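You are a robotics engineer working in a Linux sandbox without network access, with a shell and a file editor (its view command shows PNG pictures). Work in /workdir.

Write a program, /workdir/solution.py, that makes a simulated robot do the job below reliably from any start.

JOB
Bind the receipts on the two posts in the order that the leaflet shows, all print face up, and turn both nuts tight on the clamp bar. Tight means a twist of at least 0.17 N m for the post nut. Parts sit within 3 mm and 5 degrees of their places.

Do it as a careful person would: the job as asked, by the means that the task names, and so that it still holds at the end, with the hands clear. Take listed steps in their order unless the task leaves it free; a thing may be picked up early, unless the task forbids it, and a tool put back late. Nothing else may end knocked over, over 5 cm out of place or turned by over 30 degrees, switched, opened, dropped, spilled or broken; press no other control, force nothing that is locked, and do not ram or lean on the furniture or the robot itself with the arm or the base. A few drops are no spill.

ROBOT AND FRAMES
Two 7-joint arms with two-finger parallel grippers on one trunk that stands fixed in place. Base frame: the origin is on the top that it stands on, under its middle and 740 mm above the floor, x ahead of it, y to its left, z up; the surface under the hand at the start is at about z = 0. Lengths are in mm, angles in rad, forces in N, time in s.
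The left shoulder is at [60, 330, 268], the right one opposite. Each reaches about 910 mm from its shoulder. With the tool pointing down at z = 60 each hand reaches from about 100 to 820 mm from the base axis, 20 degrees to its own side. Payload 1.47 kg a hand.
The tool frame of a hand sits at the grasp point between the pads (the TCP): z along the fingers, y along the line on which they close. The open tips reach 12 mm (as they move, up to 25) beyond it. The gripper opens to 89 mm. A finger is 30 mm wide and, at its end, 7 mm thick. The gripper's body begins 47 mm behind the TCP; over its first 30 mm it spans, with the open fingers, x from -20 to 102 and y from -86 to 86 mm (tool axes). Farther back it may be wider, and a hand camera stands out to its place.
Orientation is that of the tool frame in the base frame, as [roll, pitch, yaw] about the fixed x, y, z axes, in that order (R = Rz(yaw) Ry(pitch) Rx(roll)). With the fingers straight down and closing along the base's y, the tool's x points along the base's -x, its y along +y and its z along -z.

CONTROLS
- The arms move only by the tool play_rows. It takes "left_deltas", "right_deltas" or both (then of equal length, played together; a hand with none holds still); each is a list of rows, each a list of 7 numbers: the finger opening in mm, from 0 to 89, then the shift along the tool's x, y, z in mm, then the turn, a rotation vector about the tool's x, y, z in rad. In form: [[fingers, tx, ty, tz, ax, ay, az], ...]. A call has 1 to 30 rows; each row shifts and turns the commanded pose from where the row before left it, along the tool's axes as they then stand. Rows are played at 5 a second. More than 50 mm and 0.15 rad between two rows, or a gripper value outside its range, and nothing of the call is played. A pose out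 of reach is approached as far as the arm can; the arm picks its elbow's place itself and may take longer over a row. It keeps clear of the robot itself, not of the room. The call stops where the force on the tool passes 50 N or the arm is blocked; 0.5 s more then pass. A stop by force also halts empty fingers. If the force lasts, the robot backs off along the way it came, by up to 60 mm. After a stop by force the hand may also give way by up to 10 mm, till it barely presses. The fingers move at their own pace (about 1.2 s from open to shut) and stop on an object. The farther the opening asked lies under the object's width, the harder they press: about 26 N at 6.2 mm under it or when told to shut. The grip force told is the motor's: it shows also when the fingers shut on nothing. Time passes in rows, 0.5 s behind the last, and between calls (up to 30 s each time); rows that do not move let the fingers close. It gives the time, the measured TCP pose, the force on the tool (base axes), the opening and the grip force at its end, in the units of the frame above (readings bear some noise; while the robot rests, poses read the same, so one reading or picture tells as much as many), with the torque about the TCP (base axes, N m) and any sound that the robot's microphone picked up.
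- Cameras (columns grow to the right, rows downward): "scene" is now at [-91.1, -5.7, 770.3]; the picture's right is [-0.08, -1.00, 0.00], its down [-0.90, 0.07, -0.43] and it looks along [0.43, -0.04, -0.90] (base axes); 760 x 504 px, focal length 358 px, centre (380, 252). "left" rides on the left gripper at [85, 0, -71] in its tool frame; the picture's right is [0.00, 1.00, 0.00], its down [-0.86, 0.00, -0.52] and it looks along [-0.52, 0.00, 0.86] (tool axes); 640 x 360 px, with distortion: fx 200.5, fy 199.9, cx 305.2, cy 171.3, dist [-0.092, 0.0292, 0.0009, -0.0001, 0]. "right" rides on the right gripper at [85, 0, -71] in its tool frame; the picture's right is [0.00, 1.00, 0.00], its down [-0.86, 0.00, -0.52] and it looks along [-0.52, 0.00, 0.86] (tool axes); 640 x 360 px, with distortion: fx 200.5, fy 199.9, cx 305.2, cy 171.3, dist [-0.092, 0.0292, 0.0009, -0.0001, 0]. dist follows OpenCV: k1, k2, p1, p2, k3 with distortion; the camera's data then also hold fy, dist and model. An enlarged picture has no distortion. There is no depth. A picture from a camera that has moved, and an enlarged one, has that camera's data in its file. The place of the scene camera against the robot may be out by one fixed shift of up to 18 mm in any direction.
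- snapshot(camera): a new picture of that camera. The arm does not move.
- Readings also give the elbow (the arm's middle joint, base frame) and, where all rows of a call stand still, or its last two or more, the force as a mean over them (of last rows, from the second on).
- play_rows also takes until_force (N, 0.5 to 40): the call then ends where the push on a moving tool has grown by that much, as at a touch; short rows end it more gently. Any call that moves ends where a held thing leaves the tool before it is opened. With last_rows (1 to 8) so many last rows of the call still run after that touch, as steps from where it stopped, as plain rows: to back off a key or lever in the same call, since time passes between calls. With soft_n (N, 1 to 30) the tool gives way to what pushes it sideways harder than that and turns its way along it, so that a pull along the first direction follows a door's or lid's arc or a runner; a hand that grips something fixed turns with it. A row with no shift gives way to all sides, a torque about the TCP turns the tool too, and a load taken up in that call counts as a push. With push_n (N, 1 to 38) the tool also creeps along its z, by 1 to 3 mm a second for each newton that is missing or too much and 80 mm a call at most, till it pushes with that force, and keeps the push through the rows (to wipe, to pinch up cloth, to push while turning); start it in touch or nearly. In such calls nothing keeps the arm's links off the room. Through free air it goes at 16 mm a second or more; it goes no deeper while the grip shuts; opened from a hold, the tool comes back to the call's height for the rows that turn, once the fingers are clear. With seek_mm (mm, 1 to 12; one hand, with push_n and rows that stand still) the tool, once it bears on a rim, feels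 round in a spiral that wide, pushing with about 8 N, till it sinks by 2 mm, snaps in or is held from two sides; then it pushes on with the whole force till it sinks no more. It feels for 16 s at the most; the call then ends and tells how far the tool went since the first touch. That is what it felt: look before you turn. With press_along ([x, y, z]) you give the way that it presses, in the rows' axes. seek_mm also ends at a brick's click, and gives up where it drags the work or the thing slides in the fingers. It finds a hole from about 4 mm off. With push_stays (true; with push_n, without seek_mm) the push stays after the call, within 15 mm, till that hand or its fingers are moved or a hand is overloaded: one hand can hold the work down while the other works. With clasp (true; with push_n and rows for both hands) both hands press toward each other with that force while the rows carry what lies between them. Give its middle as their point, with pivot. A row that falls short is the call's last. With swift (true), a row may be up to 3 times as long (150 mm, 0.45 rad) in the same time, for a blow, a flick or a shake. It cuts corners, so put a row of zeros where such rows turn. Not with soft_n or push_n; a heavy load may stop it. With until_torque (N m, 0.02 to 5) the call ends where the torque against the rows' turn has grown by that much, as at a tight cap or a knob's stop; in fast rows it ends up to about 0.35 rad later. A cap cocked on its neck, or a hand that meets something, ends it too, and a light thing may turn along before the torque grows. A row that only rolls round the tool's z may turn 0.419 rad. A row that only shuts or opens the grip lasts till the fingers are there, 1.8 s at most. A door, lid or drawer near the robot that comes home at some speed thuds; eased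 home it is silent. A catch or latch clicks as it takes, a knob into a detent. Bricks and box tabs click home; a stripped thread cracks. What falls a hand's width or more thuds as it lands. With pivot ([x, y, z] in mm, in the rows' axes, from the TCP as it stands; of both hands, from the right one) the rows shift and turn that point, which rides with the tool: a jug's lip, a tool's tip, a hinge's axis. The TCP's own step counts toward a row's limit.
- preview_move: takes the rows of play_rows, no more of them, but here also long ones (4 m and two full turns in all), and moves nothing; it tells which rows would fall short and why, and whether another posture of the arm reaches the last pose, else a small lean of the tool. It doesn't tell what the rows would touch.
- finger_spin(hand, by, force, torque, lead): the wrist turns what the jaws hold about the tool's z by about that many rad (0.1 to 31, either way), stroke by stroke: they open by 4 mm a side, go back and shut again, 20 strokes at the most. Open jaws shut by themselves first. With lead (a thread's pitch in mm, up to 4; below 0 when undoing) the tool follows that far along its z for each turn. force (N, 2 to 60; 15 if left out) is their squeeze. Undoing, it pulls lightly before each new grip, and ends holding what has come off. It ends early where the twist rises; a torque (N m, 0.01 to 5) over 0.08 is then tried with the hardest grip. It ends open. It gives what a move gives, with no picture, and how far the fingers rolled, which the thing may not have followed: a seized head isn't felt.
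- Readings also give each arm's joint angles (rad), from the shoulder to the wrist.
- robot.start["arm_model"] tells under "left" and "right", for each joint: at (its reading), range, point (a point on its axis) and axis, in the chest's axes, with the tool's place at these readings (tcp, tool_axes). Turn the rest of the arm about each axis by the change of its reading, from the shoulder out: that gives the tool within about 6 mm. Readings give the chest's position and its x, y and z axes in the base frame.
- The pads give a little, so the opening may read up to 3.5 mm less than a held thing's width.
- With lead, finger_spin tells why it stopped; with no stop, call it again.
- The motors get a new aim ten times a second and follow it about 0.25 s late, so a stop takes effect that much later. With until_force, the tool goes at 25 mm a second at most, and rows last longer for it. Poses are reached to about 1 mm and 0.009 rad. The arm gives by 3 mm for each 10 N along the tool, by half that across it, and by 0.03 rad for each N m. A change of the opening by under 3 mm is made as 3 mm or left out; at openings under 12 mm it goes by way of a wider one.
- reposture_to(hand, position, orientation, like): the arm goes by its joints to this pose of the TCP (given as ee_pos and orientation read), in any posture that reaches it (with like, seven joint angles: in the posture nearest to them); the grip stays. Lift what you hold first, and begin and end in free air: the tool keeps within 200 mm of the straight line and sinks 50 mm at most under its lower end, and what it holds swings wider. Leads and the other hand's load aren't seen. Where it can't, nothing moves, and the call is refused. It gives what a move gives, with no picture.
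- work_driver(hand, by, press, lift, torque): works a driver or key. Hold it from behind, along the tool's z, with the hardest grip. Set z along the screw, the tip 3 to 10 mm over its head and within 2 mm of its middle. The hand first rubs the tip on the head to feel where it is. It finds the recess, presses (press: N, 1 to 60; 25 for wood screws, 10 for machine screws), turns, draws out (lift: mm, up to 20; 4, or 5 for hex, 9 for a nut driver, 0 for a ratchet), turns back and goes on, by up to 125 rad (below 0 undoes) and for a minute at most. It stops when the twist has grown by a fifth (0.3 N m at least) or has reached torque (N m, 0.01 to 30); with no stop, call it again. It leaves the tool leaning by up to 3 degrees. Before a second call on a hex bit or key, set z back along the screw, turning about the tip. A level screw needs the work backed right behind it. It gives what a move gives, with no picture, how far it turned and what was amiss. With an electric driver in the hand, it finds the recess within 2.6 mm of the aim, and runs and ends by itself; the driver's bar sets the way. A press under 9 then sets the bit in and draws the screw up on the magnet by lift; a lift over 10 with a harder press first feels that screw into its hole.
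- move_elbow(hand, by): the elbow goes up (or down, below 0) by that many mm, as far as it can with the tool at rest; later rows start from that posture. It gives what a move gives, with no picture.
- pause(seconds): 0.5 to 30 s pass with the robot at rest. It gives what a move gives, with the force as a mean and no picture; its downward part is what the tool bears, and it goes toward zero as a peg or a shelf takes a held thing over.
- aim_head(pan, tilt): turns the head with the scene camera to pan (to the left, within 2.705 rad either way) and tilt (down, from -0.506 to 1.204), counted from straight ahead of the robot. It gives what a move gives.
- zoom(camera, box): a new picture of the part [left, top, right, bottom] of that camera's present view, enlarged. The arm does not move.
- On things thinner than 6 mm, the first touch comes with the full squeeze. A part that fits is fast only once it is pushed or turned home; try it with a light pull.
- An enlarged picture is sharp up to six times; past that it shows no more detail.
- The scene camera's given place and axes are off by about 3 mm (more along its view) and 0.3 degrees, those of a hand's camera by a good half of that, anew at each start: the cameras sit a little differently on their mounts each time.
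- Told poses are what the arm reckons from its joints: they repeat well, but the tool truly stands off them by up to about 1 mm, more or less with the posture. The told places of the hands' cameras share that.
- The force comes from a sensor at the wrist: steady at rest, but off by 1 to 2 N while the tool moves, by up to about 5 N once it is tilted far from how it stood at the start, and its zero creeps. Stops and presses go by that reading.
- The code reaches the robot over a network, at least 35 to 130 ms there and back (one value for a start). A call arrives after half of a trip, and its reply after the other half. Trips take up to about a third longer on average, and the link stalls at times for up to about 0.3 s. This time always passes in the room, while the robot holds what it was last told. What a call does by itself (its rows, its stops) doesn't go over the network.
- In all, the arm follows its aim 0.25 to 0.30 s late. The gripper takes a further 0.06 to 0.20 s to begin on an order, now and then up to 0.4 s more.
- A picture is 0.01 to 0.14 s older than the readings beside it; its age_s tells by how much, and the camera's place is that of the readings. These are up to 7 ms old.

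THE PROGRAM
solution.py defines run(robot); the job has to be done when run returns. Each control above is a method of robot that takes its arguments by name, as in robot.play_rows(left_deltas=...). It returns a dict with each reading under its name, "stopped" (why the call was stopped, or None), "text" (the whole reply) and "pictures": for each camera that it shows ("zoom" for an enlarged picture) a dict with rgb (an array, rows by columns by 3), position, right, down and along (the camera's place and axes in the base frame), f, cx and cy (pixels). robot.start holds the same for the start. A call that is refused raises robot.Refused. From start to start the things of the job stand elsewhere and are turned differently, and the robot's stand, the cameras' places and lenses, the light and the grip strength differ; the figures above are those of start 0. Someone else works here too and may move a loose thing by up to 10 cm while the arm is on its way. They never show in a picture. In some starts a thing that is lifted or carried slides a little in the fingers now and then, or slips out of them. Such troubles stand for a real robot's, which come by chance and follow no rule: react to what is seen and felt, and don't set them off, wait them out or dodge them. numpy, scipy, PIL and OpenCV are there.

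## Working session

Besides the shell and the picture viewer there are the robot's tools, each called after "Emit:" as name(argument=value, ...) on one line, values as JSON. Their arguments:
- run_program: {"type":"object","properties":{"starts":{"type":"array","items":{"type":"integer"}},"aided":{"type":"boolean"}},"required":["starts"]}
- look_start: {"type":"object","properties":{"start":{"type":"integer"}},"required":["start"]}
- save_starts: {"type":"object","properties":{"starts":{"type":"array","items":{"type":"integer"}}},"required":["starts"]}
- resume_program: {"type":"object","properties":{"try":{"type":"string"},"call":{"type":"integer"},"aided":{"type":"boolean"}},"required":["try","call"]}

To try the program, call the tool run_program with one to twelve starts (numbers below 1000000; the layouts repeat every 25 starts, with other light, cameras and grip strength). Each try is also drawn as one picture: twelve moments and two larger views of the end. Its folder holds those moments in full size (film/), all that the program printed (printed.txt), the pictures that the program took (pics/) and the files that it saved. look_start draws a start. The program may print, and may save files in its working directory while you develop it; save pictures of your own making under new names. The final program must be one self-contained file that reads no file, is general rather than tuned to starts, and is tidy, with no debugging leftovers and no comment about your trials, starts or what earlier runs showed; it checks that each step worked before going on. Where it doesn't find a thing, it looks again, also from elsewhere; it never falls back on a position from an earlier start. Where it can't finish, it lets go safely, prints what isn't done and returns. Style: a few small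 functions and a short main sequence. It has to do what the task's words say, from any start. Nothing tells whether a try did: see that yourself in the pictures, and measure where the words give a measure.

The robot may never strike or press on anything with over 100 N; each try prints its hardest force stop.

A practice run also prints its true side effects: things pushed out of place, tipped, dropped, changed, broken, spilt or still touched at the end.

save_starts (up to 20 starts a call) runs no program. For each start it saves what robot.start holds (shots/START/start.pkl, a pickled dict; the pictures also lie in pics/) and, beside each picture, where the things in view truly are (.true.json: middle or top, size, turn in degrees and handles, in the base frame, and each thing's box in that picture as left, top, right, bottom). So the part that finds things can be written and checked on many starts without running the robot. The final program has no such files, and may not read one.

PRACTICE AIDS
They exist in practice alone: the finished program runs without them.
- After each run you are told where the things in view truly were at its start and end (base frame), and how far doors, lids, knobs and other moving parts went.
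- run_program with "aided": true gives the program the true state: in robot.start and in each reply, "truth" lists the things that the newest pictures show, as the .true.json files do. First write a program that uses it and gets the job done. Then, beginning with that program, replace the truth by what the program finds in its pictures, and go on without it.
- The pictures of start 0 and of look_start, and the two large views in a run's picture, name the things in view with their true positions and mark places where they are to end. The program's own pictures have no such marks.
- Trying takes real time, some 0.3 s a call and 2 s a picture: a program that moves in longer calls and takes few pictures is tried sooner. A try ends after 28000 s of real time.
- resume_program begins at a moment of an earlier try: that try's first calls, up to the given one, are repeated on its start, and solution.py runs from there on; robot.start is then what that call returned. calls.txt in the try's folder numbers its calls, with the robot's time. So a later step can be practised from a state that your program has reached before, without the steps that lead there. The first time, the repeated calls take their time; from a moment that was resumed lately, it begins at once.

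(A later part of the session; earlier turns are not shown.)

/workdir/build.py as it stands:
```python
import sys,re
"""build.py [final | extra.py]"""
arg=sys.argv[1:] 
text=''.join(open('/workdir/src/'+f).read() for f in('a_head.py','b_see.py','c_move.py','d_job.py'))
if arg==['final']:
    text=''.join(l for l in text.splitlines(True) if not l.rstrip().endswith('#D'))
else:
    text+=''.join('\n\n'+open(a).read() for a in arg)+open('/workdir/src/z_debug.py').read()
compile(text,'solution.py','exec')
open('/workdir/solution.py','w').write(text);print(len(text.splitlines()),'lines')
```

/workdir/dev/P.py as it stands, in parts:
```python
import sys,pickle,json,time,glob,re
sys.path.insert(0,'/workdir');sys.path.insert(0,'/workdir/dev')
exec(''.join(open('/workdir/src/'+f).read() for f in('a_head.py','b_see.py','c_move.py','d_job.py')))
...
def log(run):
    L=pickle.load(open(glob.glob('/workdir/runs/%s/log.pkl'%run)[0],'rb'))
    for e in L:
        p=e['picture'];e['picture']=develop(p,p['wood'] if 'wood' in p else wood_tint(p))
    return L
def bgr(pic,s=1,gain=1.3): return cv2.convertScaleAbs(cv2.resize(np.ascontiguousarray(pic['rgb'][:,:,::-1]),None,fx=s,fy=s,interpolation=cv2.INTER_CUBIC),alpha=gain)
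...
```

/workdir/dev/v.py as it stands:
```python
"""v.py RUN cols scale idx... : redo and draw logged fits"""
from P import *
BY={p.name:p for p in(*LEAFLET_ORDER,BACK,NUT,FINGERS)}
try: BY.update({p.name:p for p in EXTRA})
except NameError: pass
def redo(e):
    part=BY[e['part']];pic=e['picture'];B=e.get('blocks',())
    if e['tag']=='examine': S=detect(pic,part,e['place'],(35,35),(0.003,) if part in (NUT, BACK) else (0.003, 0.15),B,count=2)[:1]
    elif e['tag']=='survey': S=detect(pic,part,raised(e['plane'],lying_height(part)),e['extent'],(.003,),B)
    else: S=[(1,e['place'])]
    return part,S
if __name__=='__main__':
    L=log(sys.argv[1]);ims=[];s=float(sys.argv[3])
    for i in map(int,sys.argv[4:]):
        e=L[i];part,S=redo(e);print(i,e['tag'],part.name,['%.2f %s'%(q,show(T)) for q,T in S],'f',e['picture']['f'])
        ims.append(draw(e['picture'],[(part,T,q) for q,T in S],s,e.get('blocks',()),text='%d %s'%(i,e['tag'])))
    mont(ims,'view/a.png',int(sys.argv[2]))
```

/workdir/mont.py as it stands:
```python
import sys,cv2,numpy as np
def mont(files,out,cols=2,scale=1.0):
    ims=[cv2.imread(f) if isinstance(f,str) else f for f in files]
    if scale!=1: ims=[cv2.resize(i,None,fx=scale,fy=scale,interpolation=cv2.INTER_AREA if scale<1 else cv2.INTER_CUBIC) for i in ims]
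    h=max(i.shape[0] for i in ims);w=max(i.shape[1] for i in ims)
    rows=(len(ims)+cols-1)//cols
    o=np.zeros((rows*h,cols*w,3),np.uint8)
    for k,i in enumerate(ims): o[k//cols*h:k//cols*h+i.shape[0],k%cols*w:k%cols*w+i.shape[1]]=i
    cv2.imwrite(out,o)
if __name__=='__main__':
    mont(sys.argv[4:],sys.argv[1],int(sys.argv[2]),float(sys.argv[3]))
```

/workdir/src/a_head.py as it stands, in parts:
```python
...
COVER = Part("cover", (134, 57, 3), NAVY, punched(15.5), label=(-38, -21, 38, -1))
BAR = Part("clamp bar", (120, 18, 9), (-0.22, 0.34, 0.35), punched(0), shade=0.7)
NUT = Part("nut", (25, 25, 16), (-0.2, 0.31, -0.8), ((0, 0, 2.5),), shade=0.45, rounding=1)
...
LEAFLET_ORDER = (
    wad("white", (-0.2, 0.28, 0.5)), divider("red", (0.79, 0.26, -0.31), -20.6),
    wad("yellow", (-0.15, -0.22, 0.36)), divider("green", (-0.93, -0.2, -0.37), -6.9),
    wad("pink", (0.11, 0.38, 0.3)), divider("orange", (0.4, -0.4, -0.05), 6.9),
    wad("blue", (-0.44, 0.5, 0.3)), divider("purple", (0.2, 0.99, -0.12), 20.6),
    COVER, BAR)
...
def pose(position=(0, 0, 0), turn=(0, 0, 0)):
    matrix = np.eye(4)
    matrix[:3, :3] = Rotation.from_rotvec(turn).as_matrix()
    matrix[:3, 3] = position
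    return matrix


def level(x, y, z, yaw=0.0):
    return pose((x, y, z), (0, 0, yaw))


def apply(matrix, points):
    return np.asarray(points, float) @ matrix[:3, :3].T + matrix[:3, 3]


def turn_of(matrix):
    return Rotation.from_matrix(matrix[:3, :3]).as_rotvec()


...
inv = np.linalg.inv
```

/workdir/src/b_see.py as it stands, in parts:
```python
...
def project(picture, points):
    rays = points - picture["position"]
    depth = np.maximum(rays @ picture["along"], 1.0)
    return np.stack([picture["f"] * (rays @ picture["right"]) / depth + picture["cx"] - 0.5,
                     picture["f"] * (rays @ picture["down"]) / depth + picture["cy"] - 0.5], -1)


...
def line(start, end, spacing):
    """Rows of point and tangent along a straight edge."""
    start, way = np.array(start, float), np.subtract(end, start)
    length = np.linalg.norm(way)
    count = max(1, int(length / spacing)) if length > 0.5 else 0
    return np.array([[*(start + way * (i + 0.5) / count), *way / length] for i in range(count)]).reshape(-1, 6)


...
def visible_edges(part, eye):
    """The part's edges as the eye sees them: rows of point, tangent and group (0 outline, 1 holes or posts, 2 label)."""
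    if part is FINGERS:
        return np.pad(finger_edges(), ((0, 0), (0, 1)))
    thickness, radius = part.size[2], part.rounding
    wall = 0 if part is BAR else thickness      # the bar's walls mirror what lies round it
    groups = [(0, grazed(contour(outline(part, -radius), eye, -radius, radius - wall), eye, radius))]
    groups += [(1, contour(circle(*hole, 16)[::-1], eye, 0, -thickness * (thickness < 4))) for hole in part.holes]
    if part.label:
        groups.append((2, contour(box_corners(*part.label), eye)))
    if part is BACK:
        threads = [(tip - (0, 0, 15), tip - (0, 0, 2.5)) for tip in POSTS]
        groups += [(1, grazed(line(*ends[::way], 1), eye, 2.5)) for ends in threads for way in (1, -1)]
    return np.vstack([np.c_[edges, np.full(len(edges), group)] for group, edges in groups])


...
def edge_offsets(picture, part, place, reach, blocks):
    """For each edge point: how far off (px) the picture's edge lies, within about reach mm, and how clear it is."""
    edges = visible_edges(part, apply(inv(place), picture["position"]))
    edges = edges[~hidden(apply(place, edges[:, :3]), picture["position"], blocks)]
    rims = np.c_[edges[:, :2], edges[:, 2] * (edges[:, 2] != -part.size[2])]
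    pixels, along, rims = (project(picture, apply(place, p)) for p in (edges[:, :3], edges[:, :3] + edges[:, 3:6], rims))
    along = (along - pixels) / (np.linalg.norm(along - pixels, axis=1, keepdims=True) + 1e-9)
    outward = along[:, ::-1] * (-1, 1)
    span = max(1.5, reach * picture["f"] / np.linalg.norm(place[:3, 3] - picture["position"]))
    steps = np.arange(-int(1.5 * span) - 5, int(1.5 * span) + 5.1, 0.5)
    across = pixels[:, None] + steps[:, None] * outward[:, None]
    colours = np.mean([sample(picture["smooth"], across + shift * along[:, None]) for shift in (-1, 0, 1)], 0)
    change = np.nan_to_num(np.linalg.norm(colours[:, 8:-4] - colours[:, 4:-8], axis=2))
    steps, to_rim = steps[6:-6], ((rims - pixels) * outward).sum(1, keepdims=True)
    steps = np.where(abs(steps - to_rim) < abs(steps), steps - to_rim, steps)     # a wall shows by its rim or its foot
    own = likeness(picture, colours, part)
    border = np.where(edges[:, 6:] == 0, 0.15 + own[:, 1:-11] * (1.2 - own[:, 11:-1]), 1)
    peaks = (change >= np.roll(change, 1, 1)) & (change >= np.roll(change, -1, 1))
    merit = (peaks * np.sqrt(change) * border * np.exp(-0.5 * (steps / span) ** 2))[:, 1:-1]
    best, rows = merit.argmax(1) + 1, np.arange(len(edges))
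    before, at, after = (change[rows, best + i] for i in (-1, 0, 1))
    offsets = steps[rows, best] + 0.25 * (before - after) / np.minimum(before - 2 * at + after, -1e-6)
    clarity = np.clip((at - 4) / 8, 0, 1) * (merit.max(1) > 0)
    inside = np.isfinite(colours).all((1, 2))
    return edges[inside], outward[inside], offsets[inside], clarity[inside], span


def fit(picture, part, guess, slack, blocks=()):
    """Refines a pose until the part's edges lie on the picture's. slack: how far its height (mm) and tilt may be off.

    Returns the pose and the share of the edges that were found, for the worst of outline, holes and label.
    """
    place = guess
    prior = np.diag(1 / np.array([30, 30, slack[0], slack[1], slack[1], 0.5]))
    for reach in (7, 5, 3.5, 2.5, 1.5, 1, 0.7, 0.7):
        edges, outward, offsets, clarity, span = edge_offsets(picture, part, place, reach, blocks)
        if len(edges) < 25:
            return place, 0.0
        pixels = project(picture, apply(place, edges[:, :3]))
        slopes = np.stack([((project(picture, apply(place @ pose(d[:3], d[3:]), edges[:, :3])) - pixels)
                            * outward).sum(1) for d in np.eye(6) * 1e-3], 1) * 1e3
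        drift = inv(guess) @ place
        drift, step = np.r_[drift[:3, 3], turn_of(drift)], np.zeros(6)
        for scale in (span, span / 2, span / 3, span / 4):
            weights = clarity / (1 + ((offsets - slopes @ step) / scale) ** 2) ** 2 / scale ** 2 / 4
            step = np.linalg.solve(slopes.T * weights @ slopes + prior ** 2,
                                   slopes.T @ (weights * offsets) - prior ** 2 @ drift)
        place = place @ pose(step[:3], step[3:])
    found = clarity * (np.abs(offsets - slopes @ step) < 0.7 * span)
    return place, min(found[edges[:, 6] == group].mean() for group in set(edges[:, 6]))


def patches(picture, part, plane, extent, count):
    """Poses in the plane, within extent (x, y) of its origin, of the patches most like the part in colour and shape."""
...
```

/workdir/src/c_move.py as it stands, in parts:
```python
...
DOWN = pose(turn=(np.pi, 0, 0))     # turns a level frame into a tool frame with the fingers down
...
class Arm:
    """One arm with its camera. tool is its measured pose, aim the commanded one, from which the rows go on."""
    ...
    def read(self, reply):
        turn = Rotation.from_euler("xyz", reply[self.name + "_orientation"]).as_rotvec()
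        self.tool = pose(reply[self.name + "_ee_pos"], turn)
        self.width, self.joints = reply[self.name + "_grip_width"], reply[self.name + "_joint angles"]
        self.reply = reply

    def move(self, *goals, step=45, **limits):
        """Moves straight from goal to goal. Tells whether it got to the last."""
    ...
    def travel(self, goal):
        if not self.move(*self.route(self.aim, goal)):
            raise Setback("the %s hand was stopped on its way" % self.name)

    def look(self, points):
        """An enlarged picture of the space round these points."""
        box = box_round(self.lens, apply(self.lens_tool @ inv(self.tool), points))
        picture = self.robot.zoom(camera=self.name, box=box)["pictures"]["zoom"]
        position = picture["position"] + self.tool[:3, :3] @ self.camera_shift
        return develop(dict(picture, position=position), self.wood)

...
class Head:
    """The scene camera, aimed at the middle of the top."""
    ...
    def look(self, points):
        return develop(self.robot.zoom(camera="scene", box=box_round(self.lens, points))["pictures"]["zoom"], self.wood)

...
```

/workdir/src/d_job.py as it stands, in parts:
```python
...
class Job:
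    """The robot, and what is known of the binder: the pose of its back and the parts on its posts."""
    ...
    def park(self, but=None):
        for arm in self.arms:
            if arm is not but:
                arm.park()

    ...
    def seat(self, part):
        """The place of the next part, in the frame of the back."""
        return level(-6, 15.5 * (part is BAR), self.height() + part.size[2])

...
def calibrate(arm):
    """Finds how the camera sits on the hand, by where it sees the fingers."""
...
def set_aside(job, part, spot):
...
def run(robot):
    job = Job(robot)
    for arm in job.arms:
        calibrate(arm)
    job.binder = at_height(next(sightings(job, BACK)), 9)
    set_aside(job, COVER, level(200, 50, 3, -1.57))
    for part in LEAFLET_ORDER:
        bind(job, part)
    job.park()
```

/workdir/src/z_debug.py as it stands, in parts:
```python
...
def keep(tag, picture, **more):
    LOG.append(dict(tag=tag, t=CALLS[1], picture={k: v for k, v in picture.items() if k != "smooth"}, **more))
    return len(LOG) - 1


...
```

View /workdir/view/a.png

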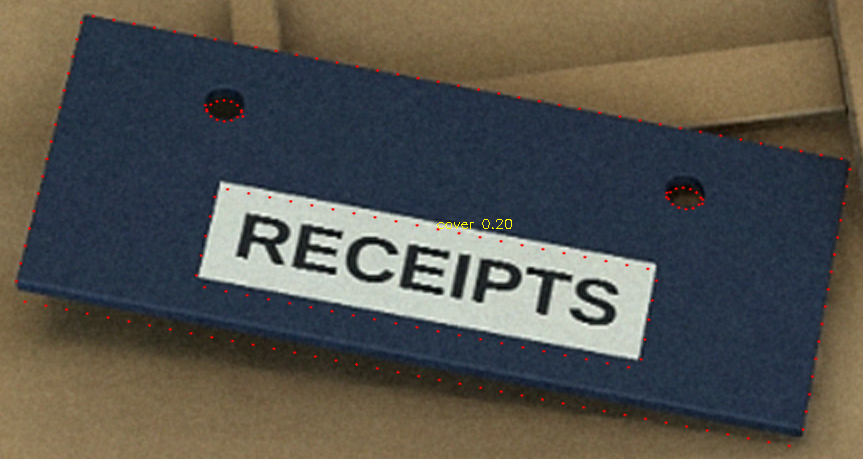

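```bash
cd /workdir; cat > /tmp/t.py <<'E'
import sys;sys.path.insert(0,'/workdir/dev')
from P import *
L=log('014*');e=L[5];pic=e['picture']
patch=next(patches(pic,COVER,e['place'],(35,35),2))
G,q2=fit(pic,COVER,patch@pose(turn=(0,0.12,0)),(10,.15))
import P
old=P.edge_offsets;ims=[]
def spy(picture,part,place,reach,blocks):
    r=old(picture,part,place,reach,blocks);d=inv(G)@place;print(reach,d[:3,3],turn_of(d),'span %.1f'%r[4])
    im=bgr(picture,1);px=project(picture,apply(place,r[0][:,:3]))
    for p,o,f,c in zip(px,r[1],r[2],r[3]):
        cv2.line(im,tuple(int(v) for v in p),tuple(int(v) for v in p+o*f),(0,int(255*c),255-int(255*c)),1)
    ims.append(im[120:390,160:630]);return r
P.edge_offsets=spy
P.fit(pic,COVER,patch,(10,.15))
mont(ims[:6],'view/a.png',3)
E
python /tmp/t.py
```

```text
7 [-0.23 -9.19  9.48] [ 0.05 -0.12 -0.07] span 20.4
5 [ 0.09 -4.89  5.55] [ 0.03 -0.05 -0.04] span 14.5
3.5 [ 0.1  -3.44  3.6 ] [ 0.03 -0.03 -0.02] span 10.1
2.5 [ 0.04 -2.42  2.08] [ 0.04 -0.02 -0.01] span 7.2
1.5 [ 0.   -1.92  1.22] [ 0.05 -0.01 -0.01] span 4.3
1 [-0.01 -1.51  0.56] [ 0.05 -0.01 -0.01] span 2.9
0.7 [-0.03 -1.34  0.32] [ 0.05 -0.01 -0.01] span 2.0
0.7 [-0.04 -1.41  0.33] [ 0.05 -0.01 -0.01] span 2.0
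```

View /workdir/view/a.png

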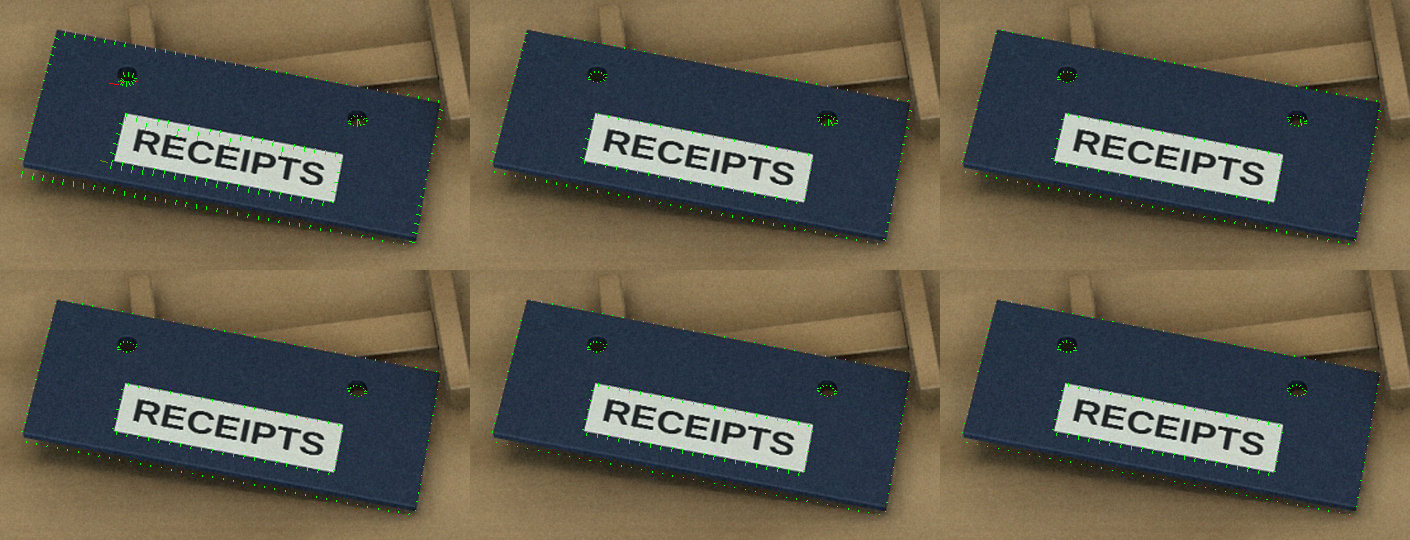

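```bash
cd /workdir; python - <<'E'
import re
p='src/b_see.py';s=open(p).read()
s=s.replace("rims = np.c_[edges[:, :2], edges[:, 2] * (edges[:, 2] != -part.size[2])]","rims = np.c_[edges[:, :2], np.where(edges[:, 2] == -12, 0, edges[:, 2])]")
s=s.replace("for reach in (7, 5, 3.5, 2.5, 1.5, 1, 0.7, 0.7):","for reach in (7, 5, 3.5, 2.5, 2.5, 1.5, 1.5, 1, 0.7, 0.7):")
s=s.replace("wall = 0 if part is BAR else thickness      # the bar's walls mirror what lies round it","wall = 0 if part in (BAR, NUT) else thickness      # their walls mirror what lies round them")
open(p,'w').write(s)
E
python dev/v.py '014*' 2 1 5; python dev/bench.py . '011*' '013*' '014*' | cut -c1-220
```

```text
5 examine cover ['0.82 [461.9 -23.6 0.1 y-106.8 t7.2]'] f 2723.3
011_start1 15 nut best 0.97 [196.6 68.7 12.3 y77.2 t0.0] ['0.86 [3.1 -0.1 6.0 y-0.0 t0.0]', '0.87 [3.0 -0.1 5.9 y-3.3 t0.0]']
011_start1 16 nut best 1.00 [258.2 -117.0 13.6 y-73.1 t0.0] ['0.82 [-2.5 -0.4 4.8 y17.3 t0.0]', '0.82 [-2.5 -0.4 4.8 y6.8 t0.0]']
011_start12 10 purple divider best 1.00 [250.5 -572.1 14.1 y-111.2 t0.1] ['0.25 [-0.2 -9.0 -0.4 y-179.9 t0.1]', '0.25 [-0.2 -9.0 -0.5 y-179.9 t0.1]']
011_start12 18 clamp bar best 1.00 [401.9 -310.8 9.7 y-88.1 t0.0] ['0.41 [19.9 -66.2 12.5 y3.5 t0.0]', '0.41 [20.0 -66.3 12.2 y3.6 t0.0]']
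011_start3 8 purple divider best 0.99 [361.4 -257.9 8.3 y-76.8 t0.0] ['0.21 [-0.6 -5.9 2.5 y-6.8 t0.0]', '0.25 [-0.1 -9.4 -0.1 y179.8 t0.0]']
011_start5 11 purple divider best 1.00 [379.6 -345.8 13.0 y-94.6 t0.1] ['0.16 [2.2 20.6 1.9 y165.0 t0.1]']
011_start5 13 red divider best 1.00 [297.4 -341.0 13.8 y-94.6 t0.1] ['0.26 [-1.6 -5.0 0.3 y-6.8 t8.1]']
011_start5 19 nut best 0.91 [255.1 -22.3 21.9 y-96.3 t0.0] ['0.81 [0.7 -0.0 -1.4 y-6.9 t0.0]']
013_start0 18 red divider best 1.00 [321.1 -259.5 3.0 y-88.4 t0.1] ['0.88 [1.7 2.7 -4.4 y-0.1 t0.3]', '0.88 [1.7 2.7 -4.5 y-0.1 t0.3]']
{'back': (np.int64(56), 56, 0.9), 'divider': (np.int64(50), 60, 0.89), 'cover': (np.int64(32), 32, 0.81), 'bar': (np.int64(14), 16, 0.93), 'nut': (np.int64(19), 28, 0.86), 'wad': (np.int64(68), 68, 1.0)} 41s
```

```bash
cd /workdir; python - <<'E'
p='src/d_job.py';s=open(p).read()
s=s.replace("set_aside(job, COVER, level(200, 50, 3, -1.57))","set_aside(job, COVER, level(200, 50, 3, -1.57))")
open(p,'w').write(s)
E
python build.py
```

```text
783 lines
```

Emit:
run_program(starts=[0])

```text
start 0: the program ran to its end; ended at 448 s after 337 calls; force stops 0; side effects: none; picture: runs/015_start0/film.png
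truly, at the start (base frame, mm): binder back middle [305.0, -68.0, 44.0], turned 91.0 degrees; receipt wad middle [306.0, 291.0, 6.0], turned -82.0 degrees; tab divider middle [309.0, -259.0, 13.0], turned -88.0 degrees; receipt wad middle [133.0, 201.0, 6.0], turned -93.0 degrees; tab divider middle [479.0, -254.0, 13.0], turned -88.0 degrees; receipt wad middle [443.0, 196.0, 6.0], turned -85.0 degrees; tab divider middle [224.0, -261.0, 13.0], turned -88.0 degrees; receipt wad middle [140.0, -77.0, 6.0], turned -158.0 degrees; tab divider middle [394.0, -256.0, 13.0], turned -88.0 degrees; binder cover middle [449.0, -15.0, 11.0], turned -107.0 degrees; clamp bar middle [377.0, 24.0, 5.0], turned -91.0 degrees; post nut middle [40.0, -223.0, 8.0], turned 110.0 degrees; post nut middle [308.0, 115.0, 8.0], turned 137.0 degrees; divider rest middle [352.0, -250.0, 6.0], turned -88.0 degrees; leaflet middle [632.0, -50.0, 133.0], turned -92.0 degrees; cover rest middle [475.0, -40.0, 6.0], turned -90.0 degrees
truly, at the end (base frame, mm): binder back middle [305.0, -68.0, 44.0], turned 91.0 degrees; receipt wad middle [304.0, -74.0, 15.0], turned 91.0 degrees; tab divider middle [305.0, -67.0, 22.0], turned 91.0 degrees; receipt wad middle [305.0, -73.0, 29.0], turned 91.0 degrees; tab divider middle [305.0, -66.0, 35.0], turned 91.0 degrees; receipt wad middle [304.0, -74.0, 42.0], turned 91.0 degrees; tab divider middle [305.0, -66.0, 49.0], turned 90.0 degrees; receipt wad middle [304.0, -73.0, 56.0], turned 91.0 degrees; tab divider middle [304.0, -67.0, 63.0], turned 91.0 degrees; binder cover middle [305.0, -73.0, 65.0], turned 91.0 degrees; clamp bar middle [289.0, -75.0, 74.0], turned -89.0 degrees; post nut middle [40.0, -223.0, 8.0], turned 110.0 degrees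; post nut middle [308.0, 115.0, 8.0], turned 137.0 degrees; ribbon cassette middle [230.0, 480.0, 16.0], turned -90.0 degrees; thumb nut middle [230.0, 395.0, 8.0], turned -90.0 degrees; print head middle [305.0, 455.0, 6.0], turned -90.0 degrees
der ['0.72 [409.1 -259.0 -1.2 y-88.5 t0.1]', '0.16 [411.2 -287.4 -3.2 y91.6 t0.0]'] 58
  339 choose right [3.14 0.   0.  ]
  344 examine purple divider ['1.00 [394.4 -250.2 13.6 y-88.4 t0.1]', '0.13 [395.2 -277.4 14.2 y91.5 t0.0]'] 59
  351 take purple divider [394.4 -250.2 29.6 y91.6 t0.1] short 0.60 width 54.80
  361 in hand 0.81 [-1.3 0.9 -0.0 y-0.0 t1.1] 60
  361 binder ['0.95 [302.9 -66.6 9.3 y90.6 t0.0]', '0.95 [302.9 -66.6 9.3 y90.6 t0.0]'] 61
  363 above, off by [-0.43  0.77 -0.14]
  365 sunk 19.54 left 5.95
  369 binder ['1.00 [302.9 -66.8 9.2 y90.8 t0.0]', '1.00 [302.9 -66.8 9.2 y90.8 t0.0]'] 62
  369 seated 0.98 [-0.2 0.5 0.3 y-0.5 t0.3] 63
  376 survey cover ['1.00 [213.8 43.1 -10.6 y-90.2 t0.0]', '0.32 [201.5 14.5 17.4 y90.0 t0.0]', '0.30 [200.9 72.0 19.0 y89.8 t0.0]'] 64
  376 examine cover ['0.90 [214.2 43.2 -11.0 y-90.1 t0.1]', '0.12 [214.8 14.1 -12.8 y-90.1 t0.0]'] 65
  376 choose left [0. 0. 0.]
  380 examine cover ['0.88 [198.6 49.5 3.2 y-90.2 t0.1]', '0.10 [198.5 20.2 3.6 y89.8 t0.0]'] 66
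  388 take cover [198.6 49.5 21.8 y-90.2 t0.1] short 0.78 width 56.80
  398 in hand 0.79 [-2.0 -0.3 -0.5 y0.1 t0.2] 67
  398 binder ['0.75 [304.5 -69.5 9.6 y90.5 t0.0]', '0.75 [304.5 -69.5 9.6 y90.5 t0.0]'] 68
  400 above, off by [-0.24 -0.43 -0.22]
  402 sunk 22.22 left 1.78
  406 binder ['1.00 [304.4 -69.5 9.2 y90.6 t0.0]', '1.00 [304.4 -69.5 9.2 y90.6 t0.0]'] 69
  406 seated 0.94 [0.1 -0.6 0.6 y-0.2 t0.5] 70
  413 survey clamp bar ['1.00 [385.9 15.2 3.8 y88.7 t0.0]', '0.18 [380.6 38.4 13.2 y88.5 t0.0]', '0.07 [-76.5 229.2 7.8 y89.9 t0.0]'] 71
  413 examine clamp bar ['0.90 [390.4 15.5 -3.0 y88.5 t0.0]', '0.17 [388.2 37.5 1.5 y88.5 t0.0]'] 72
  413 choose left [3.14 0.   0.  ]
  419 examine clamp bar ['0.84 [376.3 23.1 8.0 y88.4 t0.0]', '0.15 [377.0 44.3 10.0 y88.4 t0.0]'] 73
  426 take clamp bar [376.3 23.1 26.1 y-91.6 t0.0] short 0.53 width 18.00
  433 in hand 0.77 [-0.0 0.9 0.6 y-0.1 t0.3] 74
  433 binder ['0.98 [303.0 -68.9 9.5 y90.6 t0.0]', '0.98 [303.0 -68.9 9.5 y90.6 t0.0]'] 75
  435 above, off by [ 0.25  0.86 -0.77]
  437 stop stopped in row 8 (left hand): the force on the tool changed by as much as was asked; the commanded pose now lies on the row's line, as far along as the tool got [288.8 -75.3  95.3] [-0.2, -0.2, 0.3] [0.04, -0.01, 0.01]
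  437 sunk 18.68 left 2.32
  442 binder ['0.85 [303.1 -68.7 8.7 y90.6 t0.0]', '0.85 [303.1 -68.7 8.7 y90.6 t0.0]'] 76
  442 seated 1.00 [-0.4 0.7 3.8 y-0.1 t0.3] 77
end: robot time 448, calls 337, cpu 19
```

View /workdir/runs/015_start0/film.png

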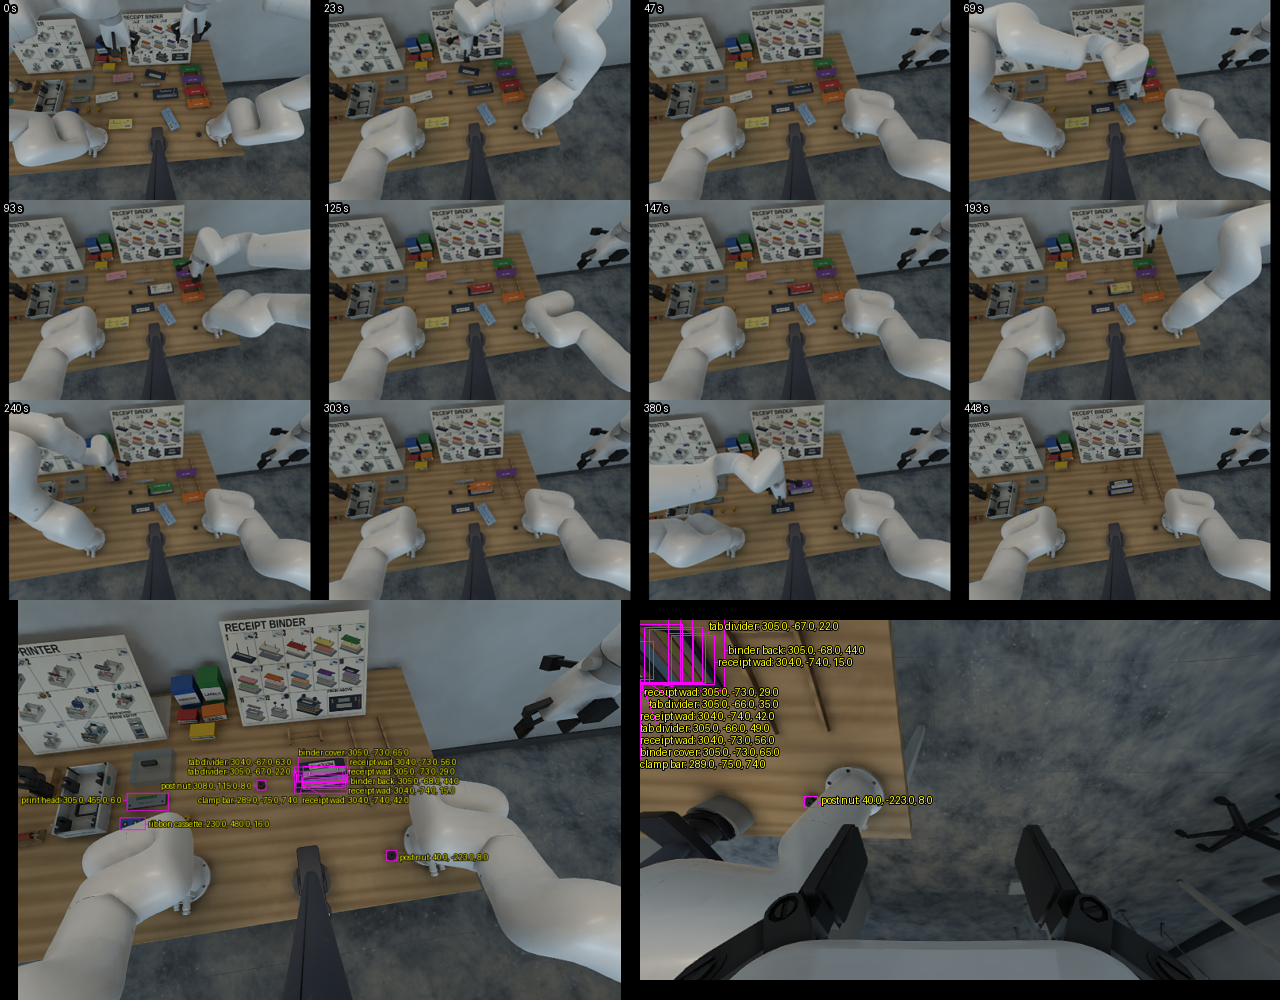

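```bash
cd /workdir; grep -E "in hand|above|sunk|seated|stop|take" runs/015_start0/printed.txt | cut -c1-150; tail -12 runs/015_start0/calls.txt | cut -c1-200; python dev/v.py '015*' 2 1 74 75 76 77
```

```text
   30 take cover [448.6 -18.1 30.0 y73.3 t7.2] short 0.40 width 56.80
   39 stop stopped in row 2 (right hand): the force on the tool changed by as much as was asked; the commanded pose now lies on the row's line, as far
   60 take white wad [305.4 290.1 24.3 y-82.0 t0.1] short 1.27 width 54.80
   70 in hand 0.97 [-1.7 -0.2 -0.3 y-0.1 t0.0] 10
   72 above, off by [ 0.29  0.39 -0.34]
   77 sunk 78.54 left -0.54
   81 seated 1.00 [-0.2 0.4 0.8 y-0.2 t0.4] 13
  100 take red divider [309.8 -252.8 29.6 y91.5 t0.1] short 0.74 width 54.80
  109 in hand 0.91 [-2.0 1.5 -0.4 y-0.1 t0.4] 17
  111 above, off by [-0.16 -0.04  0.2 ]
  115 sunk 59.60 left 6.39
  120 seated 0.98 [0.3 -0.4 -1.1 y-0.2 t0.6] 20
  137 stop time: 136.8
  137 take yellow wad [131.4 179.9 24.6 y-92.9 t0.1] short 32.02 width 64.80
  161 take yellow wad [132.8 193.5 27.1 y87.0 t14.3] short 0.38 width 54.80
  171 in hand 1.00 [-0.9 1.1 -0.7 y-0.0 t0.4] 25
  173 above, off by [ 0.63 -0.2  -0.68]
  177 sunk 64.60 left -0.10
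  182 seated 1.00 [0.8 -0.6 0.2 y-0.1 t0.4] 28
  200 take green divider [479.5 -247.5 29.7 y91.5 t0.0] short 0.70 width 54.80
  210 in hand 0.91 [-1.6 1.4 -0.4 y-0.1 t0.8] 32
  212 above, off by [-0.4   0.54  0.12]
  216 sunk 47.48 left 5.02
  220 seated 1.00 [0.2 -0.5 0.4 y-0.1 t0.6] 35
  240 take pink wad [443.0 195.0 24.2 y-85.5 t0.1] short 0.45 width 54.80
  250 in hand 0.96 [-1.2 -0.4 -0.1 y-0.1 t0.2] 39
  252 above, off by [-0.   -0.26 -0.34]
  254 stop stopped in row 8 (left hand): the force on the tool changed by as much as was asked; the commanded pose now lies on the row's line, as far 
  254 sunk 17.84 left 33.16
  258 seated 1.00 [-0.2 0.7 0.5 y0.1 t0.5] 42
  277 take orange divider [224.2 -254.9 29.5 y91.5 t0.1] short 1.22 width 54.80
  287 in hand 0.88 [-1.5 1.6 0.7 y-0.0 t0.5] 46
  289 above, off by [-0.33  0.05 -0.1 ]
  292 sunk 33.10 left 5.89
  296 seated 0.93 [0.2 0.4 0.5 y-0.0 t0.4] 49
  316 take blue wad [138.5 -78.1 24.1 y21.8 t0.1] short 0.54 width 54.80
  324 in hand 0.93 [-1.7 1.4 -0.1 y-0.1 t0.2] 53
  326 above, off by [0.29 0.16 0.01]
  329 sunk 37.20 left 0.30
  333 seated 1.00 [-0.5 0.6 1.1 y-0.1 t0.6] 56
  351 take purple divider [394.4 -250.2 29.6 y91.6 t0.1] short 0.60 width 54.80
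  361 in hand 0.81 [-1.3 0.9 -0.0 y-0.0 t1.1] 60
  363 above, off by [-0.43  0.77 -0.14]
  365 sunk 19.54 left 5.95
  369 seated 0.98 [-0.2 0.5 0.3 y-0.5 t0.3] 63
  388 take cover [198.6 49.5 21.8 y-90.2 t0.1] short 0.78 width 56.80
  398 in hand 0.79 [-2.0 -0.3 -0.5 y0.1 t0.2] 67
  400 above, off by [-0.24 -0.43 -0.22]
  402 sunk 22.22 left 1.78
  406 seated 0.94 [0.1 -0.6 0.6 y-0.2 t0.5] 70
  426 take clamp bar [376.3 23.1 26.1 y-91.6 t0.0] short 0.53 width 18.00
  433 in hand 0.77 [-0.0 0.9 0.6 y-0.1 t0.3] 74
  435 above, off by [ 0.25  0.86 -0.77]
  437 stop stopped in row 8 (left hand): the force on the tool changed by as much as was asked; the commanded pose now lies on the row's line, as far 
  437 sunk 18.68 left 2.32
  442 seated 1.00 [-0.4 0.7 3.8 y-0.1 t0.3] 77
326 432.9 s zoom
327 433.1 s zoom
328 435.0 s play_rows
329 437.2 s play_rows
330 438.4 s play_rows
331 439.8 s play_rows
332 441.6 s play_rows
333 441.7 s zoom
334 442.0 s zoom
335 443.0 s play_rows
336 447.2 s play_rows
337 448.1 s reposture_to
74 held clamp bar ['1.00 [392.5 -44.9 131.7 y90.3 t0.5]'] f 355.6
75 binder binder back ['1.00 [303.0 -68.9 9.5 y90.6 t0.0]'] f 342.5
76 binder binder back ['1.00 [303.1 -68.7 8.7 y90.6 t0.0]'] f 372.1
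77 seated clamp bar ['1.00 [286.9 -75.3 78.4 y90.5 t0.4]'] f 399.4
```

View /workdir/view/a.png

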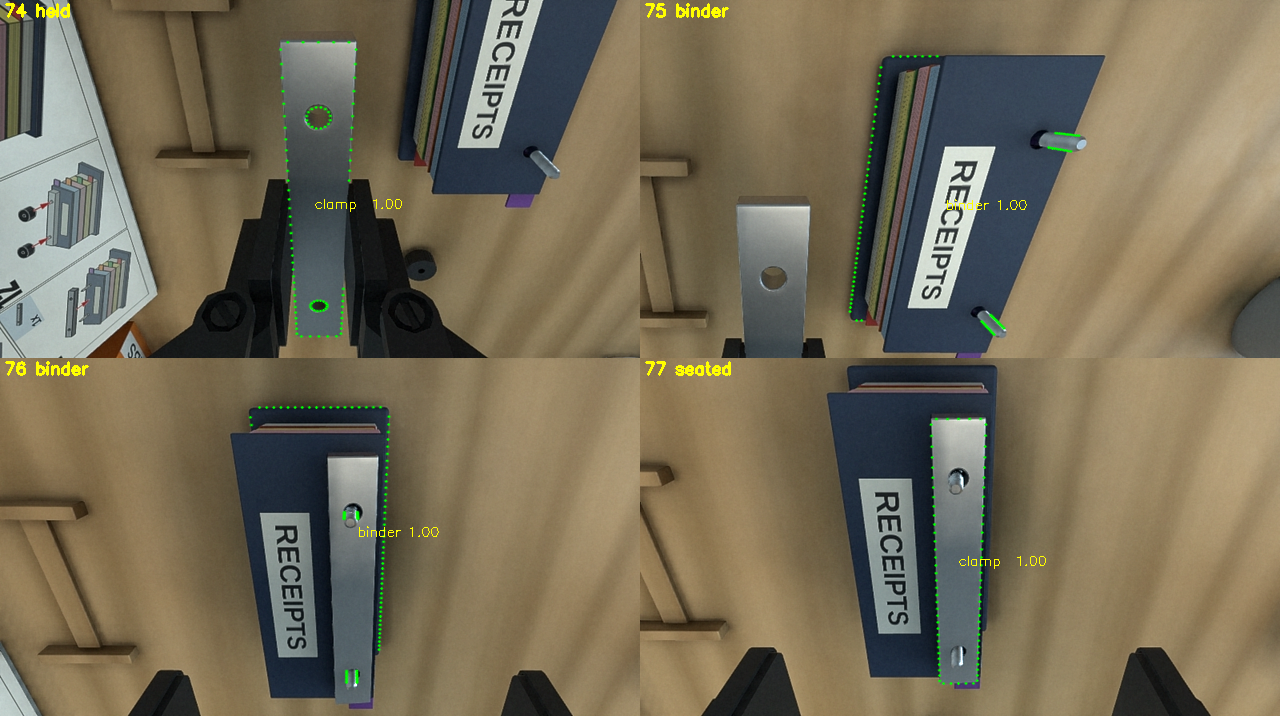

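```bash
cd /workdir; cat > dev/x1.py <<'E'
def run(robot):
    job = Job.__new__(Job)
    job.robot = robot
    start = dict(robot.start, pictures={n: robot.snapshot(camera=n)["pictures"][n] for n in ("left", "right")})
    robot.start = start
    job.arms = [Arm(robot, "right"), Arm(robot, "left")]
    job.head, job.stack = Head(robot), []
    for arm in job.arms:
        arm.wood = job.head.wood
        calibrate(arm)
        arm.parked = True
    for part in LEAFLET_ORDER:
        job.stack.append((part, job.seat(part)))
    job.binder = level(304, -68.5, 9, np.radians(90.6))
    arm = job.arms[0]
    for k, (x, lean, z) in enumerate(((330, -0.0, 130), (400, -0.5, 130))):
        arm.travel(level(x, -190, 150, -1.57) @ DOWN)
        arm.move(level(289, -190, z - 20, -1.57) @ DOWN @ pose(turn=(0, -0.3 * k - 0.3, 0)))
        keep("side", arm.look(apply(job.binder, [(-70, 15, 50), (60, 15, 90), (-70, -20, 50)])), tool=arm.tool)
        arm.move(level(289, -190, 150, -1.57) @ DOWN)
    arm.travel(level(420, -70, 150, 0) @ DOWN)
    arm.move(level(400, -70, 100, 0) @ DOWN)
    keep("side", arm.look(apply(job.binder, [(-70, 15, 50), (60, 15, 90), (-70, -20, 50)])), tool=arm.tool)
    arm.move(level(420, -70, 150, 0) @ DOWN)
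    job.park()
    arm = job.arms[1]
    arm.travel(level(210, -70, 150, 3.14) @ DOWN)
    arm.move(level(210, -70, 70, 3.14) @ DOWN @ pose(turn=(0, -0.0, 0)))
    keep("side", arm.look(apply(job.binder, [(-70, 15, 50), (60, 15, 90), (-70, -20, 50)])), tool=arm.tool)
    keep("side", arm.look(apply(job.binder, [(-60, 15, 55), (-30, 15, 90)])), tool=arm.tool)
    arm.move(level(210, -70, 150, 3.14) @ DOWN)
E
python build.py dev/x1.py
```

```text
816 lines
```

Emit:
resume_program(try="015_start0", call=337)

```text
start 0: the program ran to its end; ended at 481 s after 26 calls; force stops 0; side effects: none; picture: runs/016_start0/film.png
truly, at the start (base frame, mm): binder back middle [305.0, -68.0, 44.0], turned 91.0 degrees; receipt wad middle [306.0, 291.0, 6.0], turned -82.0 degrees; tab divider middle [309.0, -259.0, 13.0], turned -88.0 degrees; receipt wad middle [133.0, 201.0, 6.0], turned -93.0 degrees; tab divider middle [479.0, -254.0, 13.0], turned -88.0 degrees; receipt wad middle [443.0, 196.0, 6.0], turned -85.0 degrees; tab divider middle [224.0, -261.0, 13.0], turned -88.0 degrees; receipt wad middle [140.0, -77.0, 6.0], turned -158.0 degrees; tab divider middle [394.0, -256.0, 13.0], turned -88.0 degrees; binder cover middle [449.0, -15.0, 11.0], turned -107.0 degrees; clamp bar middle [377.0, 24.0, 5.0], turned -91.0 degrees; post nut middle [40.0, -223.0, 8.0], turned 110.0 degrees; post nut middle [308.0, 115.0, 8.0], turned 137.0 degrees; divider rest middle [352.0, -250.0, 6.0], turned -88.0 degrees; leaflet middle [632.0, -50.0, 133.0], turned -92.0 degrees; cover rest middle [475.0, -40.0, 6.0], turned -90.0 degrees
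truly, at the end (base frame, mm): binder back middle [305.0, -68.0, 44.0], turned 91.0 degrees; receipt wad middle [304.0, -74.0, 15.0], turned 91.0 degrees; tab divider middle [305.0, -67.0, 22.0], turned 91.0 degrees; receipt wad middle [305.0, -73.0, 29.0], turned 91.0 degrees; tab divider middle [305.0, -66.0, 35.0], turned 91.0 degrees; receipt wad middle [304.0, -74.0, 42.0], turned 91.0 degrees; tab divider middle [305.0, -66.0, 49.0], turned 90.0 degrees; receipt wad middle [304.0, -73.0, 56.0], turned 91.0 degrees; tab divider middle [304.0, -67.0, 63.0], turned 91.0 degrees; binder cover middle [305.0, -73.0, 65.0], turned 91.0 degrees; clamp bar middle [289.0, -75.0, 74.0], turned -89.0 degrees; post nut middle [40.0, -223.0, 8.0], turned 110.0 degrees; post nut middle [308.0, 115.0, 8.0], turned 137.0 degrees; divider rest middle [352.0, -250.0, 6.0], turned -88.0 degrees; leaflet middle [632.0, -50.0, 133.0], turned -92.0 degrees; thumb nut middle [230.0, 335.0, 8.0], turned -90.0 degrees
  449 calibrate right 1.00 [ 0.16 -1.71 -0.83] 0
  449 calibrate left 1.00 [ 2.78 -0.   -2.93] 1
end: robot time 481, calls 26, cpu 0
```

```bash
cd /workdir; python - <<'E'
import sys;sys.path.insert(0,'dev')
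from P import *
L=log('016*')
mont([bgr(e['picture'],1.2,1.5) for e in L[2:] if e is not L[2]],'view/a.png',2)
E
```

```text
(no output)
```

View /workdir/view/a.png

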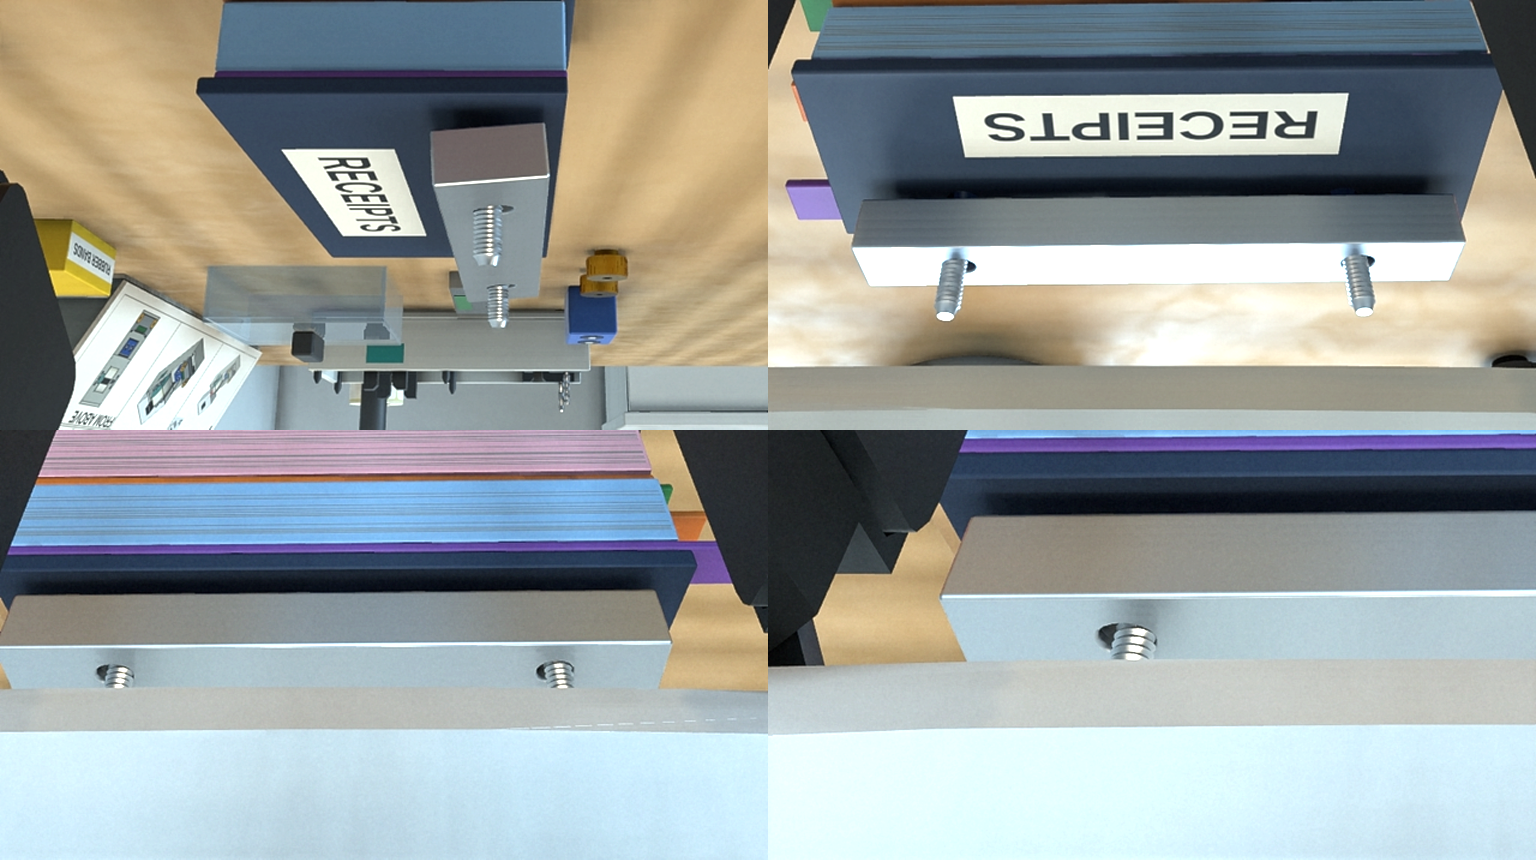

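```bash
cd /workdir; grep calibrate runs/01[2-6]*/printed.txt; grep -n "binder \[" runs/015_start0/printed.txt | cut -c1-70; python dev/v.py '016*' 2 1 0 1; cp view/a.png view/b.png;  python dev/v.py '015*' 2 1 0 1; python mont.py view/a.png 1 1 view/a.png view/b.png
```

```text
runs/012_start0/printed.txt:    0 calibrate right 0.99224466 [ 1.69 -3.29 -1.02] 0
runs/012_start0/printed.txt:    0 calibrate left 0.9734523 [ 3.29 -1.11 -2.48] 1
runs/013_start0/printed.txt:    1 calibrate right 0.9915423 [ 1.68 -3.3  -1.13] 0
runs/013_start0/printed.txt:    1 calibrate left 0.9746835 [ 3.28 -1.13 -2.59] 1
runs/014_start0/printed.txt:    1 calibrate right 0.99 [ 1.68 -3.3  -1.13] 0
runs/014_start0/printed.txt:    1 calibrate left 0.98 [ 3.28 -1.14 -2.59] 1
runs/015_start0/printed.txt:    1 calibrate right 0.99 [ 1.68 -3.3  -1.13] 0
runs/015_start0/printed.txt:    1 calibrate left 0.98 [ 3.28 -1.14 -2.59] 1
runs/016_start0/printed.txt:  449 calibrate right 1.00 [ 0.16 -1.71 -0.83] 0
runs/016_start0/printed.txt:  449 calibrate left 1.00 [ 2.78 -0.   -2.93] 1
17:   70 binder ['0.01 [323.7 -69.3 10.0 y90.7 t0.0]', '0.92 [304.5 -6
20:   81 binder ['0.72 [304.6 -69.5 9.2 y90.7 t0.0]', '0.72 [304.6 -69
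28:  109 binder ['0.98 [302.7 -66.6 9.2 y90.5 t0.1]', '0.98 [302.7 -66
31:  120 binder ['0.99 [303.0 -67.1 9.1 y90.7 t0.0]', '0.99 [303.0 -67
51:  171 binder ['0.82 [303.0 -68.6 9.4 y90.7 t0.0]', '0.82 [303.0 -68
54:  182 binder ['1.00 [303.1 -68.8 9.5 y90.7 t0.1]', '0.99 [303.1 -68
62:  210 binder ['0.98 [302.6 -66.8 9.3 y90.8 t0.1]', '0.98 [302.6 -66
65:  220 binder ['1.00 [303.1 -66.7 8.9 y90.7 t0.1]', '1.00 [303.1 -66
73:  250 binder ['0.50 [304.0 -66.7 9.3 y89.4 t0.0]', '0.94 [304.8 -69
77:  258 binder ['0.97 [304.3 -69.4 9.3 y90.6 t0.0]', '0.97 [304.3 -69
85:  287 binder ['0.98 [302.6 -66.6 9.5 y90.8 t0.1]', '1.00 [302.6 -66
88:  296 binder ['0.44 [303.1 -67.0 8.8 y90.7 t0.0]', '0.77 [303.6 -67
96:  324 binder ['0.83 [302.6 -66.5 9.3 y90.7 t0.0]', '0.86 [302.6 -66
99:  333 binder ['0.97 [302.9 -66.9 9.0 y90.8 t0.0]', '0.97 [302.9 -66
107:  361 binder ['0.95 [302.9 -66.6 9.3 y90.6 t0.0]', '0.95 [302.9 -6
110:  369 binder ['1.00 [302.9 -66.8 9.2 y90.8 t0.0]', '1.00 [302.9 -6
118:  398 binder ['0.75 [304.5 -69.5 9.6 y90.5 t0.0]', '0.75 [304.5 -6
121:  406 binder ['1.00 [304.4 -69.5 9.2 y90.6 t0.0]', '1.00 [304.4 -6
129:  433 binder ['0.98 [303.0 -68.9 9.5 y90.6 t0.0]', '0.98 [303.0 -6
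133:  442 binder ['0.85 [303.1 -68.7 8.7 y90.6 t0.0]', '0.85 [303.1 -6
0 fingers fingers ['1.00 [200.2 -518.2 301.1 y-0.1 t0.3]'] f 420.1
1 fingers fingers ['1.00 [202.8 520.4 302.9 y-0.0 t0.1]'] f 416.8
0 fingers fingers ['1.00 [426.5 -178.4 305.2 y179.9 t0.1]'] f 423.0
1 fingers fingers ['1.00 [366.3 126.9 315.0 y180.0 t0.0]'] f 416.8
```

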